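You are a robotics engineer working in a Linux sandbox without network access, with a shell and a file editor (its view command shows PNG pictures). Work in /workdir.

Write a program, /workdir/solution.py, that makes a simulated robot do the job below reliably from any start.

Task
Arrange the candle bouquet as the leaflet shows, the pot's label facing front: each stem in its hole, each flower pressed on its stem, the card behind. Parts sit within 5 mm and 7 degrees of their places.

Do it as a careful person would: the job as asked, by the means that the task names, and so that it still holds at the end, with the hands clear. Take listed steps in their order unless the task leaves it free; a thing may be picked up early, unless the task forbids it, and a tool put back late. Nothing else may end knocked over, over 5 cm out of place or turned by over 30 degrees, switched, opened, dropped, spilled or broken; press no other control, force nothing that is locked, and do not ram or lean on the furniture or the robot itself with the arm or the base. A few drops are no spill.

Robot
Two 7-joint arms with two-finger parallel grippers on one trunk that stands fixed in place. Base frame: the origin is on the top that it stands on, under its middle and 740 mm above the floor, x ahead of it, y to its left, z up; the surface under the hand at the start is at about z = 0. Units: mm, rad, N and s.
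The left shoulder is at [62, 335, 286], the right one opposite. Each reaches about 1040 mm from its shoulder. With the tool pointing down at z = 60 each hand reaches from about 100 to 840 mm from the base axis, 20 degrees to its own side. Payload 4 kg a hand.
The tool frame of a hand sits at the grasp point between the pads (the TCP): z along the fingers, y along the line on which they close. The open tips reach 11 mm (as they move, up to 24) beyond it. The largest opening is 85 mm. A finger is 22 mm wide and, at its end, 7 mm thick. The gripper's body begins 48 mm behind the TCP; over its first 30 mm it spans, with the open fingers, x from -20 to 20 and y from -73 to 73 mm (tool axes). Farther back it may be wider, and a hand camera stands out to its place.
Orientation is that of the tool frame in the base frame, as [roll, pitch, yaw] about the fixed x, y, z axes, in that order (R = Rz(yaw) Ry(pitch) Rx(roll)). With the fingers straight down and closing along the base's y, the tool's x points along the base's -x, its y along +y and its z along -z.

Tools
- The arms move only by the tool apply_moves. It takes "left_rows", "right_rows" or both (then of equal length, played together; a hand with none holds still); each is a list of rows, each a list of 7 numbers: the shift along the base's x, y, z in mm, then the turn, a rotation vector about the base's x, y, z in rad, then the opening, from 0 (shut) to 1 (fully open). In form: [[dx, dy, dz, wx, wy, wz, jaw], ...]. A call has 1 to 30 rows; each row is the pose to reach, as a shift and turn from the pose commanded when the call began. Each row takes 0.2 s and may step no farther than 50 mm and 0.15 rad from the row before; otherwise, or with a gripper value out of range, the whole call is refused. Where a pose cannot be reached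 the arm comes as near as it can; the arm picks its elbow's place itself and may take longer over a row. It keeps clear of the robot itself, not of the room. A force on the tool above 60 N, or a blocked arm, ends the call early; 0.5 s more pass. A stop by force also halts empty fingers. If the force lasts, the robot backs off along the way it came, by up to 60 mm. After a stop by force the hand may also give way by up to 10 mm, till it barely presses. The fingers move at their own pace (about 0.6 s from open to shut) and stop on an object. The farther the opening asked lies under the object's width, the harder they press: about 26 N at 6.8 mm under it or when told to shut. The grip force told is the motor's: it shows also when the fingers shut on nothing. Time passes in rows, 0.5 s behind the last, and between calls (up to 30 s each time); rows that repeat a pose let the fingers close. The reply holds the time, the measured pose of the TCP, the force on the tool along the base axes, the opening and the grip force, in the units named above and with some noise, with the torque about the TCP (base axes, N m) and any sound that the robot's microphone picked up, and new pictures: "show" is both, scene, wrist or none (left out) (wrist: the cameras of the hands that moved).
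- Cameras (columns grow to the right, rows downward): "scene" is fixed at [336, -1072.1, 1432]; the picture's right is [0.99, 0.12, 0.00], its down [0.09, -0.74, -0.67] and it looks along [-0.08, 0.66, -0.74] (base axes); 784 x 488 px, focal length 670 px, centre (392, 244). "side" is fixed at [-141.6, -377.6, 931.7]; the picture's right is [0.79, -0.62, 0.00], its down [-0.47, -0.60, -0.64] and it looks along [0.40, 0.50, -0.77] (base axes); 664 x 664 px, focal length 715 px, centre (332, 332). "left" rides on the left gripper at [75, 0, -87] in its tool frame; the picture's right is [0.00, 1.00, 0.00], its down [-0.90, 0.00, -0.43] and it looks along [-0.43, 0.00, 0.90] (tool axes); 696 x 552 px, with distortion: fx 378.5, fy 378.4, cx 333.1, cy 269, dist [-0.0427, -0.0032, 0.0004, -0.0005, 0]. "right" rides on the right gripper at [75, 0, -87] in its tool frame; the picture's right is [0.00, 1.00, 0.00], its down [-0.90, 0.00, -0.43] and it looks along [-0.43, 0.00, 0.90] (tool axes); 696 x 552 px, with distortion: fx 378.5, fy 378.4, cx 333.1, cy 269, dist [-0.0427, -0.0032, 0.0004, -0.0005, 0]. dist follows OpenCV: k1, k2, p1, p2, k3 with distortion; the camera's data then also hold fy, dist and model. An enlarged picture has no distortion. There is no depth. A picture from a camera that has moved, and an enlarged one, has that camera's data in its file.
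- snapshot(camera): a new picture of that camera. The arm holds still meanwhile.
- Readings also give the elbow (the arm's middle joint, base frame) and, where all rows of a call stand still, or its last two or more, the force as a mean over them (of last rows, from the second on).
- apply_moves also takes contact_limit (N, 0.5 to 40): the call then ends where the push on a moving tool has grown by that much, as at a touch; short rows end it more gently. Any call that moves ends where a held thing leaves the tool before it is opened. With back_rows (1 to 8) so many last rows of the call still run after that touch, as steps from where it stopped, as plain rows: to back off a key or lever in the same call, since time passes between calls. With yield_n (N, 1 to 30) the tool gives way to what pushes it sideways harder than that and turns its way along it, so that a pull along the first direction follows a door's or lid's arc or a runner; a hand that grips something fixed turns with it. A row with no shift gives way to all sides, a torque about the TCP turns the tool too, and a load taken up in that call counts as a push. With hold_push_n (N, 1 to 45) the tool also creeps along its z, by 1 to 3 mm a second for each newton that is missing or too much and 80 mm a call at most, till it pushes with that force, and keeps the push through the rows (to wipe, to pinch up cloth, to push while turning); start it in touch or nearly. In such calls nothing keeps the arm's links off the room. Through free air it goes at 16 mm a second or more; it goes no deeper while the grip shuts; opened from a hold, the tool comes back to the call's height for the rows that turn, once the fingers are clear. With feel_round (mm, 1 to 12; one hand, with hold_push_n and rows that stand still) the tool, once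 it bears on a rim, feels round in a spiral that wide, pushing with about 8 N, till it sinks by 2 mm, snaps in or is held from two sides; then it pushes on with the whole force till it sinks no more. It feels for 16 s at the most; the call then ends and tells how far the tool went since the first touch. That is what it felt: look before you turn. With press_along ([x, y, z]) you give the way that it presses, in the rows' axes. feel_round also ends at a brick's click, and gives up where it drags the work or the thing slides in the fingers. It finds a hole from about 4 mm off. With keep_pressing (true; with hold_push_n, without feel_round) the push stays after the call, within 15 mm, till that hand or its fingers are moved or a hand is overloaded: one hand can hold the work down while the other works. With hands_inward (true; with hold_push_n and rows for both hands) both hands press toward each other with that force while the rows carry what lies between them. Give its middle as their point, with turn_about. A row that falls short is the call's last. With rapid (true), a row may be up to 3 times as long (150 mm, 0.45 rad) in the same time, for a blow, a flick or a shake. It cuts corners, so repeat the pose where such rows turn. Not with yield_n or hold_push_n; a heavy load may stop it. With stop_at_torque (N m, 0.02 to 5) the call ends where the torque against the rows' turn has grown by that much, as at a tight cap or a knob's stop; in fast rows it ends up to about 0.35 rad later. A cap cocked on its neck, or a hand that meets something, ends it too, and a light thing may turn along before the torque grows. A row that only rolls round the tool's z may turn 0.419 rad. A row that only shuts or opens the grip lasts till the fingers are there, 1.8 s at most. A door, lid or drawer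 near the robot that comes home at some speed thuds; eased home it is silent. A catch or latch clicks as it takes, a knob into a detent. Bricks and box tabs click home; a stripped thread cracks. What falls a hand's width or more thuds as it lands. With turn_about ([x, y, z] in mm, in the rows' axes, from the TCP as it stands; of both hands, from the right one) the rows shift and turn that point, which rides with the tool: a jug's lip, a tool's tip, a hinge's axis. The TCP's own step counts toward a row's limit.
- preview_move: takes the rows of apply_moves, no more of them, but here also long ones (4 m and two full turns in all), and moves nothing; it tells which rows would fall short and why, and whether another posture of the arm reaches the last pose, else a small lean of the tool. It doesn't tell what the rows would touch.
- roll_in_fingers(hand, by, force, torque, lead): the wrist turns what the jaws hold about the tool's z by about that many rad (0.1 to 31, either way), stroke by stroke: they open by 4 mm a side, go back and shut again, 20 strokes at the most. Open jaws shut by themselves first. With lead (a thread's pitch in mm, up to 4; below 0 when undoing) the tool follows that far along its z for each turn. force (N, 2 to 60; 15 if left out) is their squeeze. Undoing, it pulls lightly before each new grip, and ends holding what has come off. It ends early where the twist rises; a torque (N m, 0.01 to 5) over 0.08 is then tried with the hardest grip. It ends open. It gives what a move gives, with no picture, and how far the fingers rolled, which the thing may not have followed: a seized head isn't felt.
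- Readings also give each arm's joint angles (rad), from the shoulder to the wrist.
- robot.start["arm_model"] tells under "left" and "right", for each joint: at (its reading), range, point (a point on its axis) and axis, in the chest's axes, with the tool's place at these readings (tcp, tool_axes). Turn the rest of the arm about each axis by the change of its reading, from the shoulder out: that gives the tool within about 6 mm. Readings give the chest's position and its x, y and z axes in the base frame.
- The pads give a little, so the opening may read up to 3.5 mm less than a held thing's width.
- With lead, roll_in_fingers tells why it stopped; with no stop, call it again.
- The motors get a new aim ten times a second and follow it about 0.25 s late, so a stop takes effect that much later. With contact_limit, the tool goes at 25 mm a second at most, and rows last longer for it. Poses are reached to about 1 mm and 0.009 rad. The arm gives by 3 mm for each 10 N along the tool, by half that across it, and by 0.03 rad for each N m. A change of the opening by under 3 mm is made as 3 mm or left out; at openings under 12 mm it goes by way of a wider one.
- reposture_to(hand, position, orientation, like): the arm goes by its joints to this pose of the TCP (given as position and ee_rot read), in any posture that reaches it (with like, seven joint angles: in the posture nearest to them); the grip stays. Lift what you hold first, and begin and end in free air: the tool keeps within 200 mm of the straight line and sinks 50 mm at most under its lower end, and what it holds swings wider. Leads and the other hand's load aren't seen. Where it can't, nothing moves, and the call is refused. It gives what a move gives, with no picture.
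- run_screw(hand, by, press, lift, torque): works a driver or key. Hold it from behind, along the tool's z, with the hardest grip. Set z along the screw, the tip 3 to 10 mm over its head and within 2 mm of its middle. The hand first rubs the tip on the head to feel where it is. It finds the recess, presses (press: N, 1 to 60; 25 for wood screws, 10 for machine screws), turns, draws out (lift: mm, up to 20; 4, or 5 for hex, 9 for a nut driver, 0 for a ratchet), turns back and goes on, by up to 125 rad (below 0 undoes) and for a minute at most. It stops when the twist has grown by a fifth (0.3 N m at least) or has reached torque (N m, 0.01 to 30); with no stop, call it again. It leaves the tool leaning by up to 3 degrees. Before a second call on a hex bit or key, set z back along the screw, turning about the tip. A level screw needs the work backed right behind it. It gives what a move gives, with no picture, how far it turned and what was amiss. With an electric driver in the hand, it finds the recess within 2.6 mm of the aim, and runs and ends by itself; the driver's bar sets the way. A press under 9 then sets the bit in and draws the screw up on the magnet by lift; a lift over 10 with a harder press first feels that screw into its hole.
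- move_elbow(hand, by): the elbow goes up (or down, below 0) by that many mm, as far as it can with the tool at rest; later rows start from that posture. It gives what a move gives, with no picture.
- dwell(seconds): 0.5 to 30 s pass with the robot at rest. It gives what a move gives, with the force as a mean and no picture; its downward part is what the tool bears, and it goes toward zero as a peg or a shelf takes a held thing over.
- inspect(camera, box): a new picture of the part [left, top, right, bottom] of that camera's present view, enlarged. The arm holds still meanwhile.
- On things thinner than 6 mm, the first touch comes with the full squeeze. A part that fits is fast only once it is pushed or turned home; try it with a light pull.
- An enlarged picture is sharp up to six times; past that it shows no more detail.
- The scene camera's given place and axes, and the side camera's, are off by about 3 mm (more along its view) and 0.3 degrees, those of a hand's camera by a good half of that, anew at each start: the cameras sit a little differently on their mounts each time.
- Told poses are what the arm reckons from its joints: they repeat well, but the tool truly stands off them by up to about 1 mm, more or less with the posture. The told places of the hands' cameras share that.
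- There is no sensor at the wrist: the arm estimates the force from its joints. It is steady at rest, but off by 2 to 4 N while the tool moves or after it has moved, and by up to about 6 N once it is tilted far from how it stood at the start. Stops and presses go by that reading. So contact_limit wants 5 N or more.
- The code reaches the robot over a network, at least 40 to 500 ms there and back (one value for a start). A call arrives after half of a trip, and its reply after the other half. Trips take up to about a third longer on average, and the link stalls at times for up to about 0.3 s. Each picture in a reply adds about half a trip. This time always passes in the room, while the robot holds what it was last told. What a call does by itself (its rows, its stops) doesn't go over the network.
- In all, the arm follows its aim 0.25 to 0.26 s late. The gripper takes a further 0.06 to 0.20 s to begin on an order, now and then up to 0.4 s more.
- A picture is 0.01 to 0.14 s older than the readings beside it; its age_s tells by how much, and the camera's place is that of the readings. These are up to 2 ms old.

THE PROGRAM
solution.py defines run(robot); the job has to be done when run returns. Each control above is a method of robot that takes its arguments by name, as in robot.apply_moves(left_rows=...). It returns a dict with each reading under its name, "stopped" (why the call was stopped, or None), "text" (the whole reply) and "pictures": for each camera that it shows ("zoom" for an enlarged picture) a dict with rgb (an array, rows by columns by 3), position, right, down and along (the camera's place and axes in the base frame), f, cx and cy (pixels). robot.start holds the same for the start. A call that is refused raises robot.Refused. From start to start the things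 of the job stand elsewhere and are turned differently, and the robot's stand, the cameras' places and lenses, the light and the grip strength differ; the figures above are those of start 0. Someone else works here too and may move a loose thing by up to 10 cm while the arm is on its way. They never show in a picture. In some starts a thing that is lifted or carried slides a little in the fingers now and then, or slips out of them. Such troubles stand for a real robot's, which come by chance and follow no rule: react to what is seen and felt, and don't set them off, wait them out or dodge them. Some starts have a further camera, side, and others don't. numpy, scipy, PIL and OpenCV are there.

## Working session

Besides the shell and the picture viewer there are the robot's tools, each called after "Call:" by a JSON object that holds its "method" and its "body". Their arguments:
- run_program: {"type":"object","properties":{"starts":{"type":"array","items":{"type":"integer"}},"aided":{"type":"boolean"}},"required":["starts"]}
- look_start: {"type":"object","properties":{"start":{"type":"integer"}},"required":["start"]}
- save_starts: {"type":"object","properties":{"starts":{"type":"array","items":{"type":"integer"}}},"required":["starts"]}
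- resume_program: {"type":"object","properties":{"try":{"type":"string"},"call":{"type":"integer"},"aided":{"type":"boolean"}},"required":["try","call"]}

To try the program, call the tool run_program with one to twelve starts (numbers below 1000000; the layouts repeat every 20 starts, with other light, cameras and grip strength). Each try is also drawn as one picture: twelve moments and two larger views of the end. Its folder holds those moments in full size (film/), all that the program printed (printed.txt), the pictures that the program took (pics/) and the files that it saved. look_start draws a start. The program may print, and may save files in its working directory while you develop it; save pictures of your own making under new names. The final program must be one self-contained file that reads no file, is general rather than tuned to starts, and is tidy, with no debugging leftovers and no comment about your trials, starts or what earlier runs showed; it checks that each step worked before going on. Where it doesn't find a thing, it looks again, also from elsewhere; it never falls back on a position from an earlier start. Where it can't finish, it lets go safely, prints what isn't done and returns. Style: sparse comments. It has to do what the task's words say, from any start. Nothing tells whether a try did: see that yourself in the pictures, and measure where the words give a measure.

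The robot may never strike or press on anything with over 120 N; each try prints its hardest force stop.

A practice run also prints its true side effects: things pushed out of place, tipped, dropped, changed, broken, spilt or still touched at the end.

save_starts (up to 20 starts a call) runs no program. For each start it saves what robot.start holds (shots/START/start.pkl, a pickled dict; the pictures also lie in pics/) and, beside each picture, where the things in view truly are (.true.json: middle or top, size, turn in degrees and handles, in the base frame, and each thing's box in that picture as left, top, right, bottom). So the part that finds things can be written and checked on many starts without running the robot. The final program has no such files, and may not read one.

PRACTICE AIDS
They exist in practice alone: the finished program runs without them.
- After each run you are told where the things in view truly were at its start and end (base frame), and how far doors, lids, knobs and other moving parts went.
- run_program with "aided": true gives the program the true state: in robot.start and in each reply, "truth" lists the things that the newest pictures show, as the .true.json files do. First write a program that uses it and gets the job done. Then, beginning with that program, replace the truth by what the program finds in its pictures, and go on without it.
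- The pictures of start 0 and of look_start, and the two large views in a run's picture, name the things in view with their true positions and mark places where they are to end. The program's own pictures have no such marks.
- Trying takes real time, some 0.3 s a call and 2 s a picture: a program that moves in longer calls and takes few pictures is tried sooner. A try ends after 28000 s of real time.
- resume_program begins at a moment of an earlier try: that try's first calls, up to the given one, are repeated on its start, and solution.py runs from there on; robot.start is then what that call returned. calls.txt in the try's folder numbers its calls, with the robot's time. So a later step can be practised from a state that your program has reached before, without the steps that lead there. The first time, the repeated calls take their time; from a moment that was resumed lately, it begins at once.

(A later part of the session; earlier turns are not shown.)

Call:
{"method": "run_program", "body": {"starts": [50,51,52,53], "aided": true}}

```text
start 50: the program ran to its end; ended at 1694 s after 649 calls; force stops 0; side effects: none; picture: runs/026_start50/film.png
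truly, at the start (base frame, mm): long stem middle [438.0, 120.0, 78.0], turned -90.0 degrees; medium stem middle [339.0, 121.0, 63.0], turned -90.0 degrees; medium stem middle [389.0, 121.0, 63.0], turned -90.0 degrees; short stem middle [240.0, 120.0, 48.0], turned -90.0 degrees; short stem middle [190.0, 120.0, 48.0], turned -90.0 degrees; short stem middle [290.0, 120.0, 48.0], turned -90.0 degrees; card pick middle [317.0, 228.0, 98.0], turned -90.0 degrees; wax rose middle [315.0, -370.0, 49.0], turned -90.0 degrees; wax tulip middle [410.0, -370.0, 51.0], turned -90.0 degrees; wax tulip middle [220.0, -275.0, 51.0], turned -90.0 degrees; wax daisy middle [220.0, -370.0, 45.0], turned -90.0 degrees; wax rose middle [410.0, -275.0, 49.0], turned -90.0 degrees; wax daisy middle [315.0, -275.0, 45.0], turned -90.0 degrees; bouquet leaflet middle [585.0, -70.0, 133.0], turned -90.0 degrees; flower pot middle [315.0, -70.0, 44.0], turned -90.0 degrees; pale work board middle [315.0, -70.0, 19.0], turned -90.0 degrees
truly, at the end (base frame, mm): long stem middle [388.0, -103.0, 78.0], turned 71.0 degrees; medium stem middle [342.0, -22.0, 88.0], turned -97.0 degrees; medium stem middle [343.0, -120.0, 88.0], turned -111.0 degrees; short stem middle [259.0, -70.0, 73.0], turned -82.0 degrees; short stem middle [287.0, -119.0, 73.0], turned -98.0 degrees; short stem middle [287.0, -21.0, 73.0], turned -109.0 degrees; card pick middle [371.0, -68.0, 123.0], turned 90.0 degrees; wax rose middle [314.0, -81.0, 92.0], turned 71.0 degrees; wax tulip middle [342.0, -122.0, 154.0], turned -72.0 degrees; wax tulip middle [340.0, -22.0, 154.0], turned -90.0 degrees; wax daisy middle [287.0, -120.0, 118.0], turned -90.0 degrees; wax rose middle [257.0, -71.0, 122.0], turned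 -91.0 degrees; wax daisy middle [288.0, -20.0, 118.0], turned -90.0 degrees
DROP ('card', 0) 0.80 [569 hover] card at hole 0: it slipped out of the fingers
[736 insert] card at hole 0: the arm did not get there
[799 review] rose at hole 6: the rose is not in its place
[925 push_free] rose at hole 6: it cannot be reached
[1051 push_free] rose at hole 6: it cannot be reached
[1191 push_free] rose at hole 6: it cannot be reached
[1310 push_free] rose at hole 6: it cannot be reached
[1430 push_free] rose at hole 6: it cannot be reached
[1563 push_free] rose at hole 6: it cannot be reached
[1694 push_free] rose at hole 6: it cannot be reached
Not done: rose at hole 6
t 1693.7 pics 184 cpu 576 MB 413

start 51: the program ran to its end; ended at 2250 s after 726 calls; force stops 0; side effects: none; picture: runs/026_start51/film.png
truly, at the start (base frame, mm): long stem middle [488.0, 170.0, 78.0], turned -90.0 degrees; medium stem middle [389.0, 171.0, 63.0], turned -90.0 degrees; medium stem middle [439.0, 171.0, 63.0], turned -90.0 degrees; short stem middle [290.0, 170.0, 48.0], turned -90.0 degrees; short stem middle [240.0, 170.0, 48.0], turned -90.0 degrees; short stem middle [340.0, 170.0, 48.0], turned -90.0 degrees; card pick middle [367.0, 279.0, 98.0], turned -90.0 degrees; wax rose middle [365.0, -320.0, 49.0], turned -90.0 degrees; wax tulip middle [460.0, -320.0, 51.0], turned -90.0 degrees; wax tulip middle [270.0, -225.0, 51.0], turned -90.0 degrees; wax daisy middle [270.0, -320.0, 45.0], turned -90.0 degrees; wax rose middle [460.0, -225.0, 49.0], turned -90.0 degrees; wax daisy middle [365.0, -225.0, 45.0], turned -90.0 degrees; flower pot middle [365.0, -20.0, 44.0], turned -90.0 degrees; bouquet leaflet middle [635.0, -20.0, 133.0], turned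 -90.0 degrees; pale work board middle [365.0, -20.0, 19.0], turned -90.0 degrees
truly, at the end (base frame, mm): long stem middle [364.0, -20.0, 103.0], turned -87.0 degrees; medium stem middle [392.0, 29.0, 88.0], turned -90.0 degrees; medium stem middle [394.0, -69.0, 88.0], turned -106.0 degrees; short stem middle [308.0, -20.0, 73.0], turned -89.0 degrees; short stem middle [337.0, -69.0, 73.0], turned -53.0 degrees; short stem middle [338.0, 29.0, 73.0], turned -90.0 degrees; card pick middle [382.0, -24.0, 123.0], turned -158.0 degrees; wax rose middle [362.0, -20.0, 182.0], turned -91.0 degrees; wax tulip middle [396.0, -70.0, 154.0], turned -102.0 degrees; wax tulip middle [389.0, 29.0, 154.0], turned -78.0 degrees; wax daisy middle [335.0, -69.0, 118.0], turned -89.0 degrees; wax rose middle [307.0, -21.0, 122.0], turned -91.0 degrees; wax daisy middle [339.0, 29.0, 118.0], turned -94.0 degrees
DROP ('card', 0) 0.95 [590 hover] card at hole 0: it slipped out of the fingers
[810 find_fallen] card at hole 0: the card was not found
[1036 find_fallen] card at hole 0: the card was not found
[1264 find_fallen] card at hole 0: the card was not found
[1505 find_fallen] card at hole 0: the card was not found
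[1733 find_fallen] card at hole 0: the card was not found
[1975 find_fallen] card at hole 0: the card was not found
[2221 find_fallen] card at hole 0: the card was not found
Not done: card at hole 0
t 2249.8 pics 215 cpu 1158 MB 416

start 52: the program ran to its end; ended at 750 s after 406 calls; force stops 0; side effects: none; picture: runs/026_start52/film.png
truly, at the start (base frame, mm): long stem middle [488.0, 20.0, 78.0], turned -90.0 degrees; medium stem middle [389.0, 21.0, 63.0], turned -90.0 degrees; medium stem middle [439.0, 21.0, 63.0], turned -90.0 degrees; short stem middle [290.0, 20.0, 48.0], turned -90.0 degrees; short stem middle [240.0, 20.0, 48.0], turned -90.0 degrees; short stem middle [340.0, 20.0, 48.0], turned -90.0 degrees; card pick middle [367.0, 128.0, 98.0], turned -90.0 degrees; wax rose middle [365.0, -470.0, 49.0], turned -90.0 degrees; wax tulip middle [460.0, -470.0, 51.0], turned -90.0 degrees; wax tulip middle [270.0, -375.0, 51.0], turned -90.0 degrees; wax daisy middle [270.0, -470.0, 45.0], turned -90.0 degrees; wax rose middle [460.0, -375.0, 49.0], turned -90.0 degrees; wax daisy middle [365.0, -375.0, 45.0], turned -90.0 degrees; bouquet leaflet middle [635.0, -170.0, 133.0], turned -90.0 degrees; flower pot middle [365.0, -170.0, 44.0], turned -90.0 degrees; pale work board middle [365.0, -170.0, 19.0], turned -90.0 degrees
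truly, at the end (base frame, mm): long stem middle [364.0, -170.0, 103.0], turned -91.0 degrees; medium stem middle [393.0, -122.0, 88.0], turned -74.0 degrees; medium stem middle [392.0, -219.0, 88.0], turned -82.0 degrees; short stem middle [309.0, -171.0, 73.0], turned -98.0 degrees; short stem middle [336.0, -219.0, 73.0], turned -88.0 degrees; short stem middle [337.0, -121.0, 73.0], turned -82.0 degrees; card pick middle [460.0, -120.0, 17.0], turned -136.0 degrees; wax rose middle [361.0, -171.0, 182.0], turned -91.0 degrees; wax tulip middle [390.0, -220.0, 154.0], turned -81.0 degrees; wax tulip middle [394.0, -122.0, 154.0], turned -100.0 degrees; wax daisy middle [336.0, -219.0, 118.0], turned -90.0 degrees; wax rose middle [311.0, -172.0, 122.0], turned -92.0 degrees; wax daisy middle [336.0, -120.0, 118.0], turned -91.0 degrees
DROP ('card', 0) 0.63 [573 hover] card at hole 0: it slipped out of the fingers
[596 track_pot] card at hole 0: the pot is not where it was
[619 track_pot] card at hole 0: the pot is not where it was
[645 track_pot] card at hole 0: the pot is not where it was
[669 track_pot] card at hole 0: the pot is not where it was
[691 track_pot] card at hole 0: the pot is not where it was
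[718 track_pot] card at hole 0: the pot is not where it was
[741 track_pot] card at hole 0: the pot is not where it was
Not done: card at hole 0
t 750.4 pics 103 cpu 136 MB 419

start 53: the program ran to its end; ended at 783 s after 378 calls; force stops 0; side effects: none; picture: runs/026_start53/film.png
truly, at the start (base frame, mm): long stem middle [438.0, 70.0, 78.0], turned -90.0 degrees; medium stem middle [339.0, 71.0, 63.0], turned -90.0 degrees; medium stem middle [389.0, 71.0, 63.0], turned -90.0 degrees; short stem middle [240.0, 70.0, 48.0], turned -90.0 degrees; short stem middle [190.0, 70.0, 48.0], turned -90.0 degrees; short stem middle [290.0, 70.0, 48.0], turned -90.0 degrees; card pick middle [317.0, 178.0, 98.0], turned -90.0 degrees; wax rose middle [315.0, -420.0, 49.0], turned -90.0 degrees; wax tulip middle [410.0, -420.0, 51.0], turned -90.0 degrees; wax tulip middle [220.0, -325.0, 51.0], turned -90.0 degrees; wax daisy middle [220.0, -420.0, 45.0], turned -90.0 degrees; wax rose middle [410.0, -325.0, 49.0], turned -90.0 degrees; wax daisy middle [315.0, -325.0, 45.0], turned -90.0 degrees; bouquet leaflet middle [585.0, -120.0, 133.0], turned -90.0 degrees; flower pot middle [315.0, -120.0, 44.0], turned -90.0 degrees; pale work board middle [315.0, -120.0, 19.0], turned -90.0 degrees
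truly, at the end (base frame, mm): long stem middle [316.0, -120.0, 103.0], turned -84.0 degrees; medium stem middle [342.0, -71.0, 88.0], turned -88.0 degrees; medium stem middle [342.0, -168.0, 88.0], turned -97.0 degrees; short stem middle [259.0, -120.0, 73.0], turned -100.0 degrees; short stem middle [287.0, -169.0, 73.0], turned -61.0 degrees; short stem middle [288.0, -71.0, 73.0], turned -90.0 degrees; card pick middle [372.0, -119.0, 123.0], turned 91.0 degrees; wax rose middle [319.0, -120.0, 182.0], turned -82.0 degrees; wax tulip middle [340.0, -167.0, 154.0], turned -79.0 degrees; wax tulip middle [340.0, -70.0, 154.0], turned -84.0 degrees; wax daisy middle [289.0, -170.0, 118.0], turned -90.0 degrees; wax rose middle [259.0, -120.0, 122.0], turned -86.0 degrees; wax daisy middle [289.0, -71.0, 118.0], turned -89.0 degrees
DROP ('card', 0) 0.06 [578 hover] card at hole 0: it slipped out of the fingers
The bouquet is arranged.
t 783.0 pics 95 cpu 166 MB 419
```

```bash
cd /workdir; awk '$1>572 && $1<625' runs/026_start52/log.txt | grep -v '^ *[0-9.]* *\. ' | cut -c1-170 | head -24; echo; awk '$1>690 && $1<760' runs/026_start50/log.txt | grep -v 'fit look_closely\|cand' | sed 's/ q \[[^]]*\]//' | cut -c1-200 | head -60
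```

```text
 573.0 MISHAP in hover it slipped out of the fingers
 573.0 withdraw []
 579.1 recover []
 579.1 find_pot []
 582.9 face_front []
 582.9 find_label []
 595.9   fit track_pot pot pic [78] moved [-1.  -1.  -0.1] tilt 0.0 match 27 err [10.  29.5 28.6] 0 0.3s
 595.9   fit track_pot pot pic [78] moved [-1.1 -1.3 -0.2] tilt 0.0 match 28 err [ 9.9 29.2 28.6] 0 0.3s
 595.9 MISHAP in track_pot the pot is not where it was
 595.9 withdraw []
 605.8 recover []
 605.8 find_pot []
 608.8 face_front []
 608.8 find_label []
 619.4   fit track_pot pot pic [82] moved [-1.7 -1.2 -0.1] tilt 0.0 match 28 err [ 9.3 29.3 28.7] 0 0.3s
 619.4   fit track_pot pot pic [82] moved [-1.5 -1.1 -0.2] tilt 0.0 match 27 err [ 9.5 29.4 28.6] 0 0.2s
 619.4 MISHAP in track_pot the pot is not where it was
 619.4 withdraw []

 694.9     . l 16 [359.8 261.  390.1] F [-0.1 -0.9 -2.9] g 84.8 0.1 
 694.9 take ['left']
 697.8     . l 9 [411.6  41.2 146.9] F [ 0.1 -0.9 -0.4] g 28.4 0.0 
 697.8   fit take card pic [87] moved [0.4 0.1 0.1] tilt 90.9 match 90 err [0.3 0.4 1.9] 91 0.2s
 699.0     . l 1 [411.   41.9 127.6] F [ 1.4 -1.8 -0.6] g 28.4 0.0 
 701.0     . l 7 [411.4  41.8  95.8] F [ 1.3 -1.3  0.6] g 28.4 0.0 
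 702.6     . l 3 [411.3  41.8  95.6] F [ 1.2 -1.3  0.8] g 6.8 40.0 
 702.6 hand_over ['left']
 703.9     . l 3 [411.2  42.2 131.8] F [ 1.6  0.2 -1.5] g 6.8 39.7 
 706.4     . l 4 [411.3  42.5 250.7] F [ 0.6 -2.3 -0.5] g 6.8 39.8 
 709.1     . l 10 [399.8  33.4 277.3] F [-1.   0.9  2.3] g 6.8 40.1 
 709.1   fit check_load card pic [88] moved [-0.3  1.   1.2] tilt 45.9 match 100 err [ 0.3  2.7 -0.9] 45 0.1s
 711.6     . r 7 [ 400.1 -135.4  423.2] F [-0.6 -0.2  0.5] g 28.0 0.3 
 712.5     . r 1 [ 399.7 -121.3  409.3] F [-0.3  0.2  1.2] g 27.6 0.1 
 715.3     . r 11 [400.3 -85.4 374.2] F [-0.9 -0.1 -0.2] g 27.6 0.0 
 716.7     . r 3 [399.8 -85.8 374.3] F [-1.2 -0.9  0.2] g 8.0 40.6 
 718.4     . l 3 [399.1  33.1 276.7] F [-0.7  0.8  2.6] g 28.0 0.1 
 720.0     . l 5 [400.1  83.  326.9] F [ 0.8 -0.3 -0.5] g 28.0 0.1 
 720.0 insert ['right', ('card', 0)]
 721.5     . r 4 [399.8 -85.8 411.2] F [-0.1  0.6 -0.8] g 8.0 41.3 
 721.5 hover ['right', ('card', 0)]
 725.9     . l 19 [359.8 260.9 389.7] F [ 0.8 -0.5  0.1] g 28.0 0.2 
 730.9     . r 19 [369.7 -61.3 346.9] F [-0.4 -1.8 -0.9] g 8.0 41.3 
 732.1     . r 3 [370.1 -62.  266.2] F [-2.2 -0.2  0.2] g 8.0 41.2 
 732.1   fit check_load card pic [89] moved [ 1.4  0.5 -0.4] tilt 0.1 match 99 err [-0.6  0.4 -1.7] 0 0.3s
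 732.1   fit track_pot pot pic [90] moved [-0.3 -0.8 -0.1] tilt 0.0 match 84 err [-0.8  0.2 29.1] 0 0.3s
 734.0     . r 1 [371.9 -68.7 253.8] F [-0.1  2.2  8.3] g 8.0 40.6 
 734.8     . r 1 [372.2 -68.9 253.4] F [ 1.   3.1 10.4] g 8.0 40.7 
 735.6     . r 1 [372.2 -68.6 252.6] F [ 2.6  3.4 11. ] g 8.0 40.5 
 736.4     . r 1 [368.1 -72.  243.3] F [-1.8  0.1 -0.3] g 8.0 41.2 
 736.4 MISHAP in insert the arm did not get there
 736.4 withdraw []
 738.8     . r 9 [367.6 -72.3 413.7] F [-0.1 -1.1 -1.8] g 8.0 40.7 
 742.2     . r 13 [ 359.  -400.   389.9] F [-2.2 -0.5 -0.5] g 8.0 40.9 
 742.2 recover []
 742.2 find_pot []
 743.4     . l 2 [399.9 198.8 389.6] F [ 2.1  0.3 -0.3] g 28.0 0.1 
 745.8     . r 7 [ 399.2 -199.3  389.6] F [-1.  -1.5 -1.3] g 8.0 40.7 
 745.8 face_front []
 745.8 do [('card', 0)]
 745.8 insert ['right', ('card', 0)]
 747.7     . r 3 [ 398.3 -199.7  426.1] F [-1.7 -0.4 -1.5] g 8.0 40.6 
 747.7 hover ['right', ('card', 0)]
 748.8     . l 2 [359.4 261.2 390.2] F [ 0.8 -2.2 -0.1] g 28.0 0.1 
 752.1     . r 13 [369.9 -61.7 266.9] F [-0.6 -1.3  0.4] g 8.0 41.2 
 752.1   fit check_load card pic [93] moved [-0.   3.4  0.8] tilt 1.3 match 97 err [-1.1  0.1 -0.3] 1 0.3s
 752.1   fit track_pot pot pic [94] moved [-0.3 -0.9 -0.2] tilt 0.0 match 83 err [-0.8  0.1 28.9] 0 0.3s
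 753.9     . r 1 [369.7 -71.2 247. ] F [-1.3 -0.1 -0.3] g 8.0 40.4 
 754.7     . r 1 [370.6 -70.2 247.5] F [-1.2 -0.3 -0.8] g 8.0 40.6 
 759.3     . r 20 [370.5 -70.5 200.1] F [-1.3  1.7 -0.5] g 8.0 40.7 
```

```bash
cd /workdir; ls; ls dev; wc -l dev/p1.py dev/p2.py dev/p3.py; cat dev/mk.sh; cat dev/p1.py
```

```text
__pycache__
dev
pics
runs
shots
solution.py
start0
__pycache__
_drop.py
addcase.py
cases.pkl
col.py
common.py
cs.py
dbg.py
drop.py
ed.py
fs.py
g2.py
g3.py
grid.py
h1.py
h2.py
h3.py
h4.py
h5.py
kin.py
leaf.png
leafz.png
lean.py
lib0.py
lib1.py
m.png
m2.png
main.py
mk.sh
mkdrop.sh
mont.py
old
ov.py
p1.py
p1_a.py
p2.py
p2_b.py
p3.py
p3_a.py
p3_b.py
qr.py
quick_aided.py
rec.py
scan.py
scene0.png
scene1.png
scene2.png
scene3.png
t1.py
t10.py
t11.py
t12.py
t2.py
t3.py
t4.py
t5.py
t6.py
t7.py
t8.py
t9.py
x1.py
x2.py
x3.py
  591 dev/p1.py
  157 dev/p2.py
  707 dev/p3.py
 1455 total
#!/bin/sh
cd /workdir; cat dev/p1.py dev/p2.py dev/p3.py > dev/main.py; python3 -m py_compile dev/main.py || exit 1
if [ "$1" = final ]; then cp dev/main.py solution.py; else cat dev/main.py "$@" dev/dbg.py > solution.py; fi
"""Arranges the candle bouquet. Lengths are in mm, forces in N."""
from collections import Counter
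from functools import lru_cache
from itertools import product
from typing import NamedTuple

import cv2
import numpy as np
from scipy.spatial import ConvexHull
from scipy.spatial.transform import Rotation

# The leaflet's steps. Hole 0 is at the back, 1 to 5 follow anticlockwise, 6 is the middle.
STEPS = [('short', 3), ('short', 2), ('short', 4), ('rose', 3), ('daisy', 2), ('daisy', 4),
         ('medium', 1), ('medium', 5), ('tulip', 1), ('tulip', 5), ('long', 6), ('rose', 6),
         ('card', 0)]
HOLES = np.array([[56 * np.cos(a), 56 * np.sin(a), 0] for a in np.arange(6) * np.pi / 3] + [[0, 0, 0]])
STEMS = ('short', 'medium', 'long')
FLOWERS = ('rose', 'daisy', 'tulip')
LENGTH = dict(short=70, medium=100, long=130, card=169, rose=49, daisy=42, tulip=54)
WIDTH = dict(short=7, medium=7, long=7, card=8, rose=42.5, daisy=44, tulip=35)
POT_HEIGHT, HOLE_DEPTH, SOCKET_DEPTH, RACK_DEPTH, PEG_HEIGHT = 61, 35, 11, 26, 12

CAMERA = np.array([75., 0, -87])
UPPER_ARM, FOREARM, WRIST = 420.8, 314.4, 309.5
UP = np.array([0., 0, 1])
ORIGIN = np.zeros(3), np.eye(3)
MATCH = .45  # of an outline with its picture, for a part to count as seen
ATTEMPTS = 8  # at one step
AWKWARD = 20  # the cost of a grip that has to be changed on the way

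# Hue, its tolerance, least and most saturation, least brightness against the grey board.
TINTS = dict(green=(-121, 20, .25, 1.3, -2.6), moss=(-112, 18, .35, 1.2, -2.2),
             teal=(177, 22, .35, 2., -2.6), pink=(20, 24, .3, 1.6, -2.6),
             yellow=(-77, 12, .7, 2., -1.6), brass=(-80, 16, .25, 1.1, -1.1),
             wood=(-54, 15, .28, .9, -2.2), clay=(-33, 13, .45, 1.1, -1.8),
             cream=(-68, 28, .1, .3, -.9), white=(-60, 180, 0, .14, -.6),
             paper=(-60, 400, 0, .3, -1.5))


class Mishap(Exception):
    """A step went wrong and can be tried again."""


def norm(v):
    return np.linalg.norm(v, axis=-1)


def unit(v):
    return v / np.maximum(norm(v), 1e-9)[..., None]


def turn(vector):
    return Rotation.from_rotvec(vector).as_matrix()


def rotvec(matrix):
    return Rotation.from_matrix(matrix).as_rotvec()


def spin(degrees):
    return turn(np.radians(degrees) * UP)


def swing(a, b):
    """The shortest turn from direction a to direction b."""
    axis = np.cross(a, b)
    return turn(unit(axis) * np.arctan2(norm(axis), a @ b))


def angle(a, b):
    return np.degrees(np.arccos(np.clip(unit(a) @ unit(b), -1, 1)))


def tool(yaw, tilt=0):
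    """Fingers down; yaw 180 has the camera on the far side, and tilt leans the hand towards it."""
    return spin(yaw) @ turn([0, -np.radians(tilt), 0]) @ np.diag([-1., 1, -1])


def grid(*ranges):
    return np.stack(np.meshgrid(*ranges, indexing='ij'), -1).reshape(-1, len(ranges)).astype(float)


def circle(radius, count, z=0., start=0.):
    a = np.radians(start) + np.arange(count) * 2 * np.pi / count
    return np.stack([radius * np.cos(a), radius * np.sin(a), np.full(count, float(z))], 1)


# ---------------------------------------------------------------- shapes

class Piece:
    """A convex lump of one colour, whose real outline strays from the model by about rough."""

    def __init__(self, points, tint=None, rough=.2):
        self.hull = ConvexHull(points)
        self.points, self.tint, self.rough = points[self.hull.vertices], tint, rough
        self.planes = np.unique(self.hull.equations.round(4), axis=0)
        self.middle, self.half = (points.max(0) + points.min(0)) / 2, np.ptp(points, axis=0) / 2

    def skin(self):
        weights = np.random.default_rng(0).dirichlet([.6] * 3, 12000 // len(self.hull.simplices))
        points = np.vstack([self.points, *(weights @ self.hull.points[self.hull.simplices])])
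        return points[np.unique(np.round(points / 6), axis=0, return_index=True)[1]]

    def crossing(self, points, eye, margin):
        """Whether the sight line of each point meets the piece at all, and before the point."""
        rate = (eye - points) @ self.planes[:, :3].T + 1e-12
        t = (margin - points @ self.planes[:, :3].T - self.planes[:, 3]) / rate
        enter, leave = np.where(rate < 0, t, -np.inf).max(1), np.where(rate > 0, t, np.inf).min(1)
        return enter < leave, (enter < leave) & (leave > 0) & (enter < 1)


def lathe(profile, tint=None, rough=.2, at=0):
    return Piece(np.vstack([circle(r, 32, h) for h, r in profile]) + at, tint, rough)


def box(x, y, z, tint=None, rough=.2):
    return Piece(grid(x, y, z), tint, rough)


def stem_shape(length):
    return [lathe([(0, 1.3), (4.5, 3.5), (length - SOCKET_DEPTH, 3.5)], 'green'),
            lathe([(length - SOCKET_DEPTH, 3.1), (length - 1.7, 3.1), (length, 1.7)], 'wood')]


def flower_shape(profile, tint):
    return [lathe([(0, 6.8), (11, 7.75)], 'green'), lathe([(11, 7.75), (15, 10.5)], 'green'),
            lathe(profile, tint, 1.2)]


SHAPES = dict(
    {kind: stem_shape(LENGTH[kind]) for kind in STEMS},
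    rose=flower_shape([(15, 10.3), (20, 16), (27, 20), (33, 20), (40, 12)], 'pink')
    + [lathe([(40, 1), (49, 1)], 'paper', .3)],
    tulip=flower_shape([(14, 11), (20, 15), (31, 16.8), (42, 15.3), (49, 11)], 'teal')
    + [lathe([(49, 1), (54, 1)], 'paper', .3)],
    daisy=flower_shape([(15, 10), (23, 20.5), (30, 20.5), (32, 14)], 'white'),
    card=[lathe([(0, 1.3), (4.5, 3.5), (135, 3.5)], 'wood'),
          box((-4, 4), (-27.8, 27.8), (135.2, 168.8), 'cream', .3)],
    pot=[lathe([(-POT_HEIGHT, 68), (-12, 78), (-1.5, 78)])]
    + [lathe([(-.3, 8.7), (0, 8.7)], 'brass', at=hole) for hole in HOLES],
    rack=[box((-28, 28), (-18, 18), (0, RACK_DEPTH))],
    peg=[lathe([(0, 3), (PEG_HEIGHT + SOCKET_DEPTH, 3)])],
    post=[lathe([(0, 55), (450, 55)])])


@lru_cache(None)
def hand_shape(gap):
    """The hand in the tool frame; the first seven pieces are those that its camera sees."""
    y, tip = gap / 2, 24 - 12.5 * (gap / 85) ** 3
    link = [(y, tip - 44), (y + 32, tip - 43), (64 + y / 4, -60 - y / 2), (64 + y / 4, -76 - y / 2.5),
            (40, -100), (5, -100)]
    pieces = []
    for s in (-1, 1):
        pieces += [box((-11, 11), (s * y, s * (y + 7)), (tip - 38, tip), rough=.5),
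                   box((-11, 11), (s * y, s * (y + 13)), (tip - 45, tip - 6)),
                   Piece(np.array([(x, s * a, z) for x in (-19, 19) for a, z in link]))]
    mount = [(64, -92), (85, -82), (98, -104), (35, -124), (35, -112)]
    return pieces + [box((-20, 20), (-42, 42), (-100, -48)), box((-56, -37), (-16, 16), (-120, -82)),
                     Piece(np.array([(x, s, z) for s in (-15, 15) for x, z in mount], float)),
                     box((30, 79), (-48, 48), (-170, -133)),
                     Piece(np.vstack([circle(41, 8, -100), circle(52, 8, -350)]))]


@lru_cache(None)
def skin_of(piece):
    return piece.skin()


class Thing:
    """A shape at a pose. A part's origin is its foot, and its lowest `sunk` mm are out of sight."""

    def __init__(self, kind, p, R=np.eye(3), sunk=-np.inf, pieces=None):
        self.kind, self.p, self.R, self.sunk = kind, np.array(p, float), R, sunk
        self.pieces = pieces or SHAPES[kind]

    @property
    def pose(self):
        return self.p, self.R

    @property
    def axis(self):
        return self.R[:, 2]

    @property
    def top(self):
        return self.at(LENGTH[self.kind])

    @property
    def middle(self):
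        return self.at(LENGTH[self.kind] / 2)

    @property
    def ends(self):
        return np.array([self.at(max(self.sunk, 0)), self.top])

    @property
    def bottom(self):
        return min(self.world(piece.points)[:, 2].min() for piece in self.pieces)

    def at(self, height):
        return self.p + height * self.axis

    def world(self, points):
        return points @ self.R.T + self.p

    def local(self, points):
        return (points - self.p) @ self.R

    def moved(self, p, R):
        return Thing(self.kind, p, R, self.sunk, self.pieces)

    def carried(self, old, new):
        """This thing after the frame that holds it went from pose old to pose new."""
        change = new[1] @ old[1].T
        return self.moved(new[0] + change @ (self.p - old[0]), change @ self.R)

    def cloud(self):
        return self.world(np.vstack([skin_of(piece) for piece in self.pieces]))


def clearance(cloud, things, floor):
    """The least distance of the things from the cloud's points and from the floor, up to 30."""
    least = 30
    for thing in things:
        bottom = thing.bottom
        least = min(least, bottom - floor)
        points = thing.local(cloud[cloud[:, 2] > bottom - 30])
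        for piece in thing.pieces:
            near = points[(abs(points - piece.middle) < piece.half + 30).all(1)]
            if len(near):
                least = min(least, (near @ piece.planes[:, :3].T + piece.planes[:, 3]).max(1).min())
    return least


def hidden(points, eye, things):
    result = np.zeros(len(points), bool)
    for thing in things:
        for piece in thing.pieces:
            result |= piece.crossing(thing.local(points), thing.local(eye), 2 * piece.rough)[1]
    return result


# ---------------------------------------------------------------- vision

def likeness(colours, tint):
    """How well white-balanced colours fit a tint, from 0 to 1."""
    hue, tolerance, low, high, dark = TINTS[tint]
    logs = np.log(np.maximum(colours, 0) + .025)
    red, blue = logs[..., 0] - logs[..., 1], logs[..., 2] - logs[..., 1]
    saturation = np.hypot(red, blue)
    off = (np.degrees(np.arctan2(blue, red)) - hue + 180) % 360 - 180
    misfit = ((off / tolerance) ** 4 + (np.maximum(low - saturation, 0) / (.2 * low + .01)) ** 2
              + (np.maximum(saturation - high, 0) / (.2 * high)) ** 2
              + (np.maximum(dark - logs.mean(-1), 0) / .2) ** 2)
    return 1 / (1 + misfit)


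def sample(image, pixels):
    return np.concatenate([cv2.remap(image, pixels[i:i + 30000].astype(np.float32), None, cv2.INTER_LINEAR,
                                     borderMode=cv2.BORDER_REPLICATE) for i in range(0, len(pixels), 30000)])


def camera_axes(picture):
    return np.array([picture[key] for key in ('right', 'down', 'along')], float).T


class View:
    """A hand camera's picture, with the hand as it stood and the camera's measured faults."""

    def __init__(self, picture, hand, mount, white):
        self.picture, self.hand = picture, hand
        self.height, self.width = picture['rgb'].shape[:2]
        self.set_mount(mount)
        self.set_white(white)
        self.blind = np.zeros((self.height, self.width), np.float32)
        self.ignore([hand])

    def set_mount(self, mount):
        self.axes = turn(self.hand.R @ mount[3:]) @ camera_axes(self.picture)
        self.eye = np.array(self.picture['position']) + self.hand.R @ mount[:3]

    def set_white(self, white):
        self.white, self.maps = np.float32(white), {}

    def project(self, points):
        q = (points - self.eye) @ self.axes
        x, y = np.moveaxis(q[..., :2] / np.maximum(q[..., 2:], 1), -1, 0)
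        x, y, lens = np.clip(x, -1.5, 1.5), np.clip(y, -1.5, 1.5), self.picture
        if lens.get('dist') is not None:
            k1, k2, p1, p2, k3 = lens['dist']
            r = x * x + y * y
            gain = 1 + r * (k1 + r * (k2 + r * k3))
            x, y = (x * gain + 2 * p1 * x * y + p2 * (r + 2 * x * x),
                    y * gain + p1 * (r + 2 * y * y) + 2 * p2 * x * y)
        return np.stack([lens['cx'] + lens['f'] * x, lens['cy'] + lens.get('fy', lens['f']) * y], -1) - .5

    def scale(self, points):
        """Pixels per mm."""
        return self.picture['f'] / np.maximum((points - self.eye) @ self.axes[:, 2], 1)

    def inside(self, pixels, margin=2):
        return ((pixels > margin) & (pixels < np.array([self.width, self.height]) - 1 - margin)).all(-1)

    def colours(self, pixels):
        """White-balanced colours at a table of pixels."""
        return sample(self.picture['rgb'].astype(np.float32), pixels) / self.white

    def tints(self, pixels, tint):
        """Smoothed colours at a table of pixels, with their likeness to a tint as a fourth value."""
        if tint not in self.maps:
            blur = .5 + self.picture['f'] / 2000
            image = cv2.GaussianBlur(self.picture['rgb'].astype(np.float32), (0, 0), blur) / self.white
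            self.maps[tint] = np.dstack([image, likeness(image, tint)]).astype(np.float32)
        return sample(self.maps[tint], pixels)

    def ignore(self, things):
        for thing in things:
            for piece in thing.pieces:
                corners = cv2.convexHull(self.project(thing.world(piece.points)).round().astype(np.int32))
                cv2.fillConvexPoly(self.blind, corners, 1)
                cv2.polylines(self.blind, [corners], True, 1, 3)

    def tinted(self, points, tint):
        """The tints where a table of points appears; NaN where the view is blind."""
        pixels = self.project(points)
        shown = self.inside(pixels) & (sample(self.blind, pixels) == 0)
        return np.where(shown[..., None], self.tints(pixels, tint), np.nan)


def outline(view, thing, others):
    """The thing's visible outline, in parts: (piece, tint beyond it or None, points, outward normals)."""
    eye = thing.local(view.eye)
    for piece in thing.pieces:
        if not piece.tint:
            continue
        pixels = view.project(thing.world(piece.points))
        order = cv2.convexHull(pixels.astype(np.float32), returnPoints=False)[:, 0]
        order = np.append(order, order[0])
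        steps = np.diff(pixels[order], axis=0)
        along = np.append(0, np.cumsum(norm(steps)))
        marks = np.arange(0, along[-1], max(2., view.scale(thing.p) * (.3 + piece.rough), along[-1] / 300))
        side = np.searchsorted(along[:-1], marks, 'right') - 1
        share = ((marks - along[side]) / np.maximum(norm(steps)[side], 1e-9))[:, None]
        points = piece.points[order[side]] * (1 - share) + piece.points[order[side + 1]] * share
        keep = (points[:, 2] > thing.sunk) & view.inside(view.project(thing.world(points)), 8)
        beyond = np.full(len(points), None)
        for other in thing.pieces:
            if other.tint == piece.tint and other is not piece:
                keep &= ~other.crossing(points, eye, .3)[0]
            elif other is not piece:
                anywhere, before = other.crossing(points, eye, 1.5 * other.rough - .5)
                keep &= ~before
                beyond[anywhere] = other.tint
        keep[keep] = ~hidden(thing.world(points[keep]), view.eye, others + [view.hand])
        for tint in dict.fromkeys(beyond[keep]):
            some = keep & (beyond == tint)
            yield piece, tint, points[some], unit(steps[side[some]] @ [[0, -1], [1, 0]])


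def contrast(inner, outer):
    return norm(inner - outer) / (norm(inner + outer) / 2 + .1)


def edge_merit(inner, outer, own, outside, beyond):
    """own: the likeness inside; outside: the likeness there to beyond or, without one, to the same tint."""
    return own * np.tanh(contrast(inner, outer) / .25) * (outside if beyond else 1 - .6 * outside)


def find_edges(view, thing, others, reach):
    """Looks across the model's outline for the place where each piece's colour ends.

    A row holds the model point, the normal, the pixel found, the scale, the roughness, 1 if found
    and the number of the tint.
    """
    rows = []
    for piece, beyond, points, normals in outline(view, thing, others):
        pixels, scale = view.project(thing.world(points)), view.scale(thing.world(points))
        band = int(np.clip(round(scale.mean() * .5), 2, 5))
        half = int(np.ceil(scale.mean() * (reach + 1.5 * piece.rough))) + 1
        lines = pixels[:, None] + (np.arange(-half - 2 * band, half + band) + .5)[:, None] * normals[:, None]
        aside = normals[:, None, ::-1] * [1, -1] * band / 3
        profile = np.mean([view.colours(lines + k * aside) for k in range(-2, 3)], 0)
        sums = np.pad(np.cumsum(profile, 1), ((0, 0), (1, 0), (0, 0)))
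        means = (sums[:, band:] - sums[:, :-band]) / band
        like = likeness(means, piece.tint)
        inner, outer = means[:, band:-band], means[:, 2 * band:]
        own, step = np.maximum(like[:, band:-band], .9 * like[:, :-2 * band]), norm(inner - outer)
        peak = (step[:, 1:-1] >= step[:, :-2]) & (step[:, 1:-1] >= step[:, 2:])
        merit = edge_merit(inner, outer, own, likeness(outer, beyond or piece.tint), beyond)
        merit = (merit * step ** .3)[:, 1:-1] * peak
        best, i = merit.argmax(1) + 1, np.arange(len(points))
        a, b, c = step[i, best - 1], step[i, best], step[i, best + 1]
        shift = best - half + np.clip((c - a) / (2 * (2 * b - a - c) + 1e-9), -.5, .5)
        found = peak[i, best - 1] & (own[i, best] > .3) & (contrast(inner, outer)[i, best] > .06)
        rows.append(np.column_stack([points, normals, pixels + shift[:, None] * normals, scale,
                                     np.hypot(piece.rough, .35 / scale), found,
                                     np.full(len(points), list(TINTS).index(piece.tint))]))
    return np.vstack(rows) if rows else np.zeros((0, 11))


def edge_errors(view, thing, edges):
    """How far the model's outline is from the edges found, in units of their roughness."""
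    off = ((view.project(thing.world(edges[:, :3])) - edges[:, 5:7]) * edges[:, 3:5]).sum(1)
    return off / edges[:, 7] / edges[:, 8]


def adjust(errors, found, x, slack):
    """Robust least squares for x, which is given in units of how far it is expected from zero."""
    for _ in range(5):
        error = errors(x)
        slope = np.stack([(errors(x + 1e-3 * e) - error) / 1e-3 for e in np.eye(len(x))], 1)
        weighted = slope.T * found / (1 + (error / slack) ** 2) ** 2 / 9
        x = x - np.linalg.solve(weighted @ slope + np.eye(len(x)), weighted @ error + x)
    return x


def first_guess(posed, views, others):
    """Samples poses, ever closer about those whose outline lies best on edges of the right colour."""
    thing, tables = posed(np.zeros(6)), []
    for view in views:
        for piece, beyond, points, normals in outline(view, thing, others):
            alike = (normals @ normals.T > .9).sum(1)
            weights = np.cumsum(1 / np.maximum(alike, 5) ** .7)
            some = np.searchsorted(weights, (np.arange(36) + .5) / 36 * weights[-1])
            points, normals = points[some], normals[some] * view.scale(thing.p)
            slope = np.stack([view.project(posed(.5 * e).world(points)) - view.project(posed(-.5 * e).world(points))
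                              for e in np.eye(6)])
            tables.append((view, piece, beyond, view.project(thing.world(points)), slope, normals,
                           min(1, len(alike) / 20)))
    random = np.random.default_rng(0)
    best = np.zeros((1, 6))
    for spread, gap in ((1, 1.4), (.6, 1.2), (.3, 1), (.15, .8), (.06, .6)):
        noise = spread * random.normal(size=(2500, 6)) * random.uniform(.3, 1.3, (2500, 1))
        tried = np.vstack([best, best[random.integers(len(best), size=2500)] + noise])
        worth = -.003 * (tried ** 2).sum(1) * sum(table[-1] for table in tables)
        for view, piece, beyond, pixels, slope, normals, weight in tables:
            moved, across = pixels + np.tensordot(tried, slope, 1), normals * (gap + piece.rough / 2)
            inner = view.tints(moved - across, piece.tint)
            outer = view.tints(moved + across, beyond or piece.tint)
            worth += weight * edge_merit(inner[..., :3], outer[..., :3], inner[..., 3], outer[..., 3], beyond).mean(1)
        best = tried[np.argsort(-worth)[:20]]
    return best[0]


def fit(thing, views, others, play, pivot=None, frame=np.eye(3)):
    """Fits the thing's outline to the views; returns it and how well it matches, up to 1.

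    play is how far it may be from where it is thought to be: three shifts and three turns
    (degrees) about pivot, along frame's axes.
    """
    pivot = thing.p if pivot is None else pivot
    play = np.append(play[:3], np.radians(play[3:]))

    def posed(x):
        change = turn(frame @ (x * play)[3:])
        return thing.carried((pivot, np.eye(3)), (pivot + frame @ (x * play)[:3], change))

    x = first_guess(posed, views, others)
    for reach in (1.5, 1, .6, .5):
        edges = [find_edges(view, posed(x), others, reach) for view in views]
        x = adjust(lambda x: np.concatenate([edge_errors(v, posed(x), e) for v, e in zip(views, edges)]),
                   np.vstack(edges)[:, 9], x, 1 + 4 * reach)
    good = np.concatenate([(abs(edge_errors(v, posed(x), e)) < 2) * e[:, 9] for v, e in zip(views, edges)])
    tints = np.vstack(edges)[:, 10].astype(int)
    counts = np.bincount(tints, minlength=1) + 1e-9
    shares = np.bincount(tints, good, 1) / counts
    return posed(x), np.exp(np.average(np.log(.1 + .9 * shares), weights=counts ** .5)) * min(len(good) / 15, 1)


class Probe(NamedTuple):
    """Spots in a thing's frame that show a tint or, with a weight under 0, must not show it."""
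    points: np.ndarray
    tint: str
    aside: float = 0  # how far to each side the tint has ended
    weight: float = 1
    facing: tuple = (-1, 1)  # the cosines between axis and sight line at which the spots are seen


def probes(kind):
    def line(*heights):
        return np.outer(heights, UP)
    if kind == 'pot':
        return [Probe(np.vstack([circle(32, 6, 0, 30), circle(62, 6, 0, 30)]), 'moss'), Probe(circle(75, 12), 'clay'),
                Probe(np.vstack([hole + circle(7.3, 4) for hole in HOLES]), 'brass')]
    if kind == 'card':
        return [Probe(line(*range(5, 130, 12)), 'wood', 7), Probe(grid([0], [-24, -8, 8, 24], [139, 165]), 'cream'),
                Probe(grid([0], [-35, 35], [142, 162]), 'cream', weight=-.3)]
    if kind in STEMS:
        length = LENGTH[kind]
        return [Probe(line(*np.linspace(3, length - 14, 10)), 'green', 6, 2),
                Probe(line(length - 8, length - 3), 'wood'), Probe(line(length + 1, length + 8), 'green', 6, -1)]
    foot = Probe(line(1, 5, 9), 'green', 12, .5, (-1, .75))
    if kind == 'daisy':
        return [Probe(circle(3.5, 4, 31), 'yellow', facing=(.2, 1)), Probe(circle(15, 8, 26), 'white'), foot]
    tint, radius = ('pink', 20) if kind == 'rose' else ('teal', 16.5)
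    return [Probe(circle(.8 * radius, 8, 30), tint), Probe(line(30), tint, radius + 4), foot]


def scores(thing, view, places, turns):
    """How much the view looks as if the thing stood at each pose; NaN where it can't tell."""
    total, weights = 0, 0
    facing = (unit(view.eye - places) * turns[:, :, 2]).sum(1)
    for probe in probes(thing.kind):
        points = places[:, None] + probe.points[probe.points[:, 2] > thing.sunk] @ np.swapaxes(turns, -1, -2)
        inner = view.tinted(points, probe.tint)
        value = inner[..., 3]
        if probe.aside:
            side = probe.aside * unit(np.cross(points - view.eye, turns[:, None, :, 2]))
            outers = view.tinted(points + side, probe.tint), view.tinted(points - side, probe.tint)
            value = value * np.tanh(np.fmin(*[contrast(inner[..., :3], outer[..., :3]) for outer in outers]) / .25)
        shown = np.isfinite(value).sum(1)
        mean = np.nansum(value, 1) / np.maximum(shown, 1)
        if probe.weight > 0:
            mean[2 * shown < value.shape[1]] = np.nan
        mean[(facing < probe.facing[0]) | (facing > probe.facing[1])] = .35
        total = total + abs(probe.weight) * np.log(.1 + .9 * (mean if probe.weight > 0 else 1 - mean))
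        weights += max(probe.weight, 0)
    return np.exp(total / weights)


def agreement(thing, views, places, turns):
    """The mean score in the views that speak most for each pose."""
    table = [np.concatenate([scores(thing, view, places[i:i + 5000], turns[i:i + 5000])
                             for i in range(0, len(places), 5000)]) for view in views]
    return np.sort(np.nan_to_num(table), 0)[-3:].mean(0)


def showing(views, places, tint, least):
    """The places that show a tint in at least so many views."""
    return places[sum(view.tinted(places[:, None], tint)[:, 0, 3] > .4 for view in views) >= least]


def peaks(values, places, count, apart=25):
    """The indices of the highest values, no two at nearly one place."""
    left, found = np.argsort(-values), []
    while len(left) and len(found) < count:
        found.append(left[0])
        left = left[norm(places[left] - places[left[0]]) > apart]
    return found


def search(thing, views, places, headings):
    """Looks for the thing standing upright at the places; returns (score, thing), the best first."""
    probe = probes(thing.kind)[0]
    places = showing(views, places + probe.points[-2], probe.tint, 1) - probe.points[-2]
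    if not len(places):
        return []
    turns = np.array([spin(heading) for heading in headings])
    values = agreement(thing, views, places, np.tile(turns[len(turns) // 2], (len(places), 1, 1)))
    places = places[np.argsort(-values)[:2000]]
    places, turns = np.repeat(places, len(turns), 0), np.tile(turns, (len(places), 1, 1))
    values = agreement(thing, views, places, turns)
    return [(values[i], thing.moved(places[i], turns[i])) for i in peaks(values, places, 8) if values[i] > .3]


def hunt(kind, views, places, random):
    """Looks for a part in any attitude, starting from the places that show its colours."""
    thing, length, feet, turns = Thing(kind, ORIGIN[0]), LENGTH[kind], [], []
    for probe in probes(kind):
        seeds = showing(views, places, probe.tint, 3)
        if probe.weight > 0 and len(seeds):
            tilts = np.arccos(np.choose(random.choice(3, 30000, p=[.1, .45, .45]), [1, 0, random.uniform(-1, 1, 30000)]))
            turns.append(Rotation.from_euler('yz', np.c_[tilts, random.uniform(0, 2 * np.pi, 30000)]).as_matrix())
            feet.append(random.choice(seeds, 30000) - np.einsum('nij,nj->ni', turns[-1], random.choice(probe.points, 30000)))
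    if not turns:
        return []
    feet, turns = np.vstack(feet), np.vstack(turns)
    for spread, count in ((1, 200), (1, 100), (.8, 60), (.6, 40), (.4, 30), (.3, 20), (.2, 20), (0, 16)):
        values = agreement(thing, views, feet, turns) * (kind in FLOWERS or turns[:, 2, 2] > -.8)
        best = peaks(values, np.c_[feet, feet + length * turns[:, :, 2]], count, 18)
        if not spread:
            return [thing.moved(feet[i], turns[i]) for i in best]
        parents = random.choice(best, 12000)
        sizes = spread * random.uniform(.1, 1, (12000, 1))
        pivots = random.choice([0, .5, 1], (12000, 1)) * length * UP
        changes = turn(sizes * random.normal(size=(12000, 3)) * [18 / length, 18 / length, .5])
        if kind in STEMS:
            changes[::8], pivots[::8] = turn([np.pi, 0, 0]), length / 2 * UP
        shifts = sizes * random.normal(size=(12000, 3)) * [3, 3, length / 8] + pivots - np.einsum('nij,nj->ni', changes, pivots)
        feet = np.vstack([feet[best], feet[parents] + np.einsum('nij,nj->ni', turns[parents], shifts)])
        turns = np.vstack([turns[best], turns[parents] @ changes])


def locate(kind, views, others, places, random):
    """The likely poses of a part among the places, as (part, match), the best first."""
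    play = [2, 2, 2 if kind in FLOWERS else 5, 350 / LENGTH[kind], 350 / LENGTH[kind], 10]
    found = [(part, 0) for part in hunt(kind, views, places, random)]
    for count in (16, 4):
        found = [fit(part, views, others, play, part.middle, part.R) for part, _ in found[:count]]
        found.sort(key=lambda item: -item[1])
    return found
```

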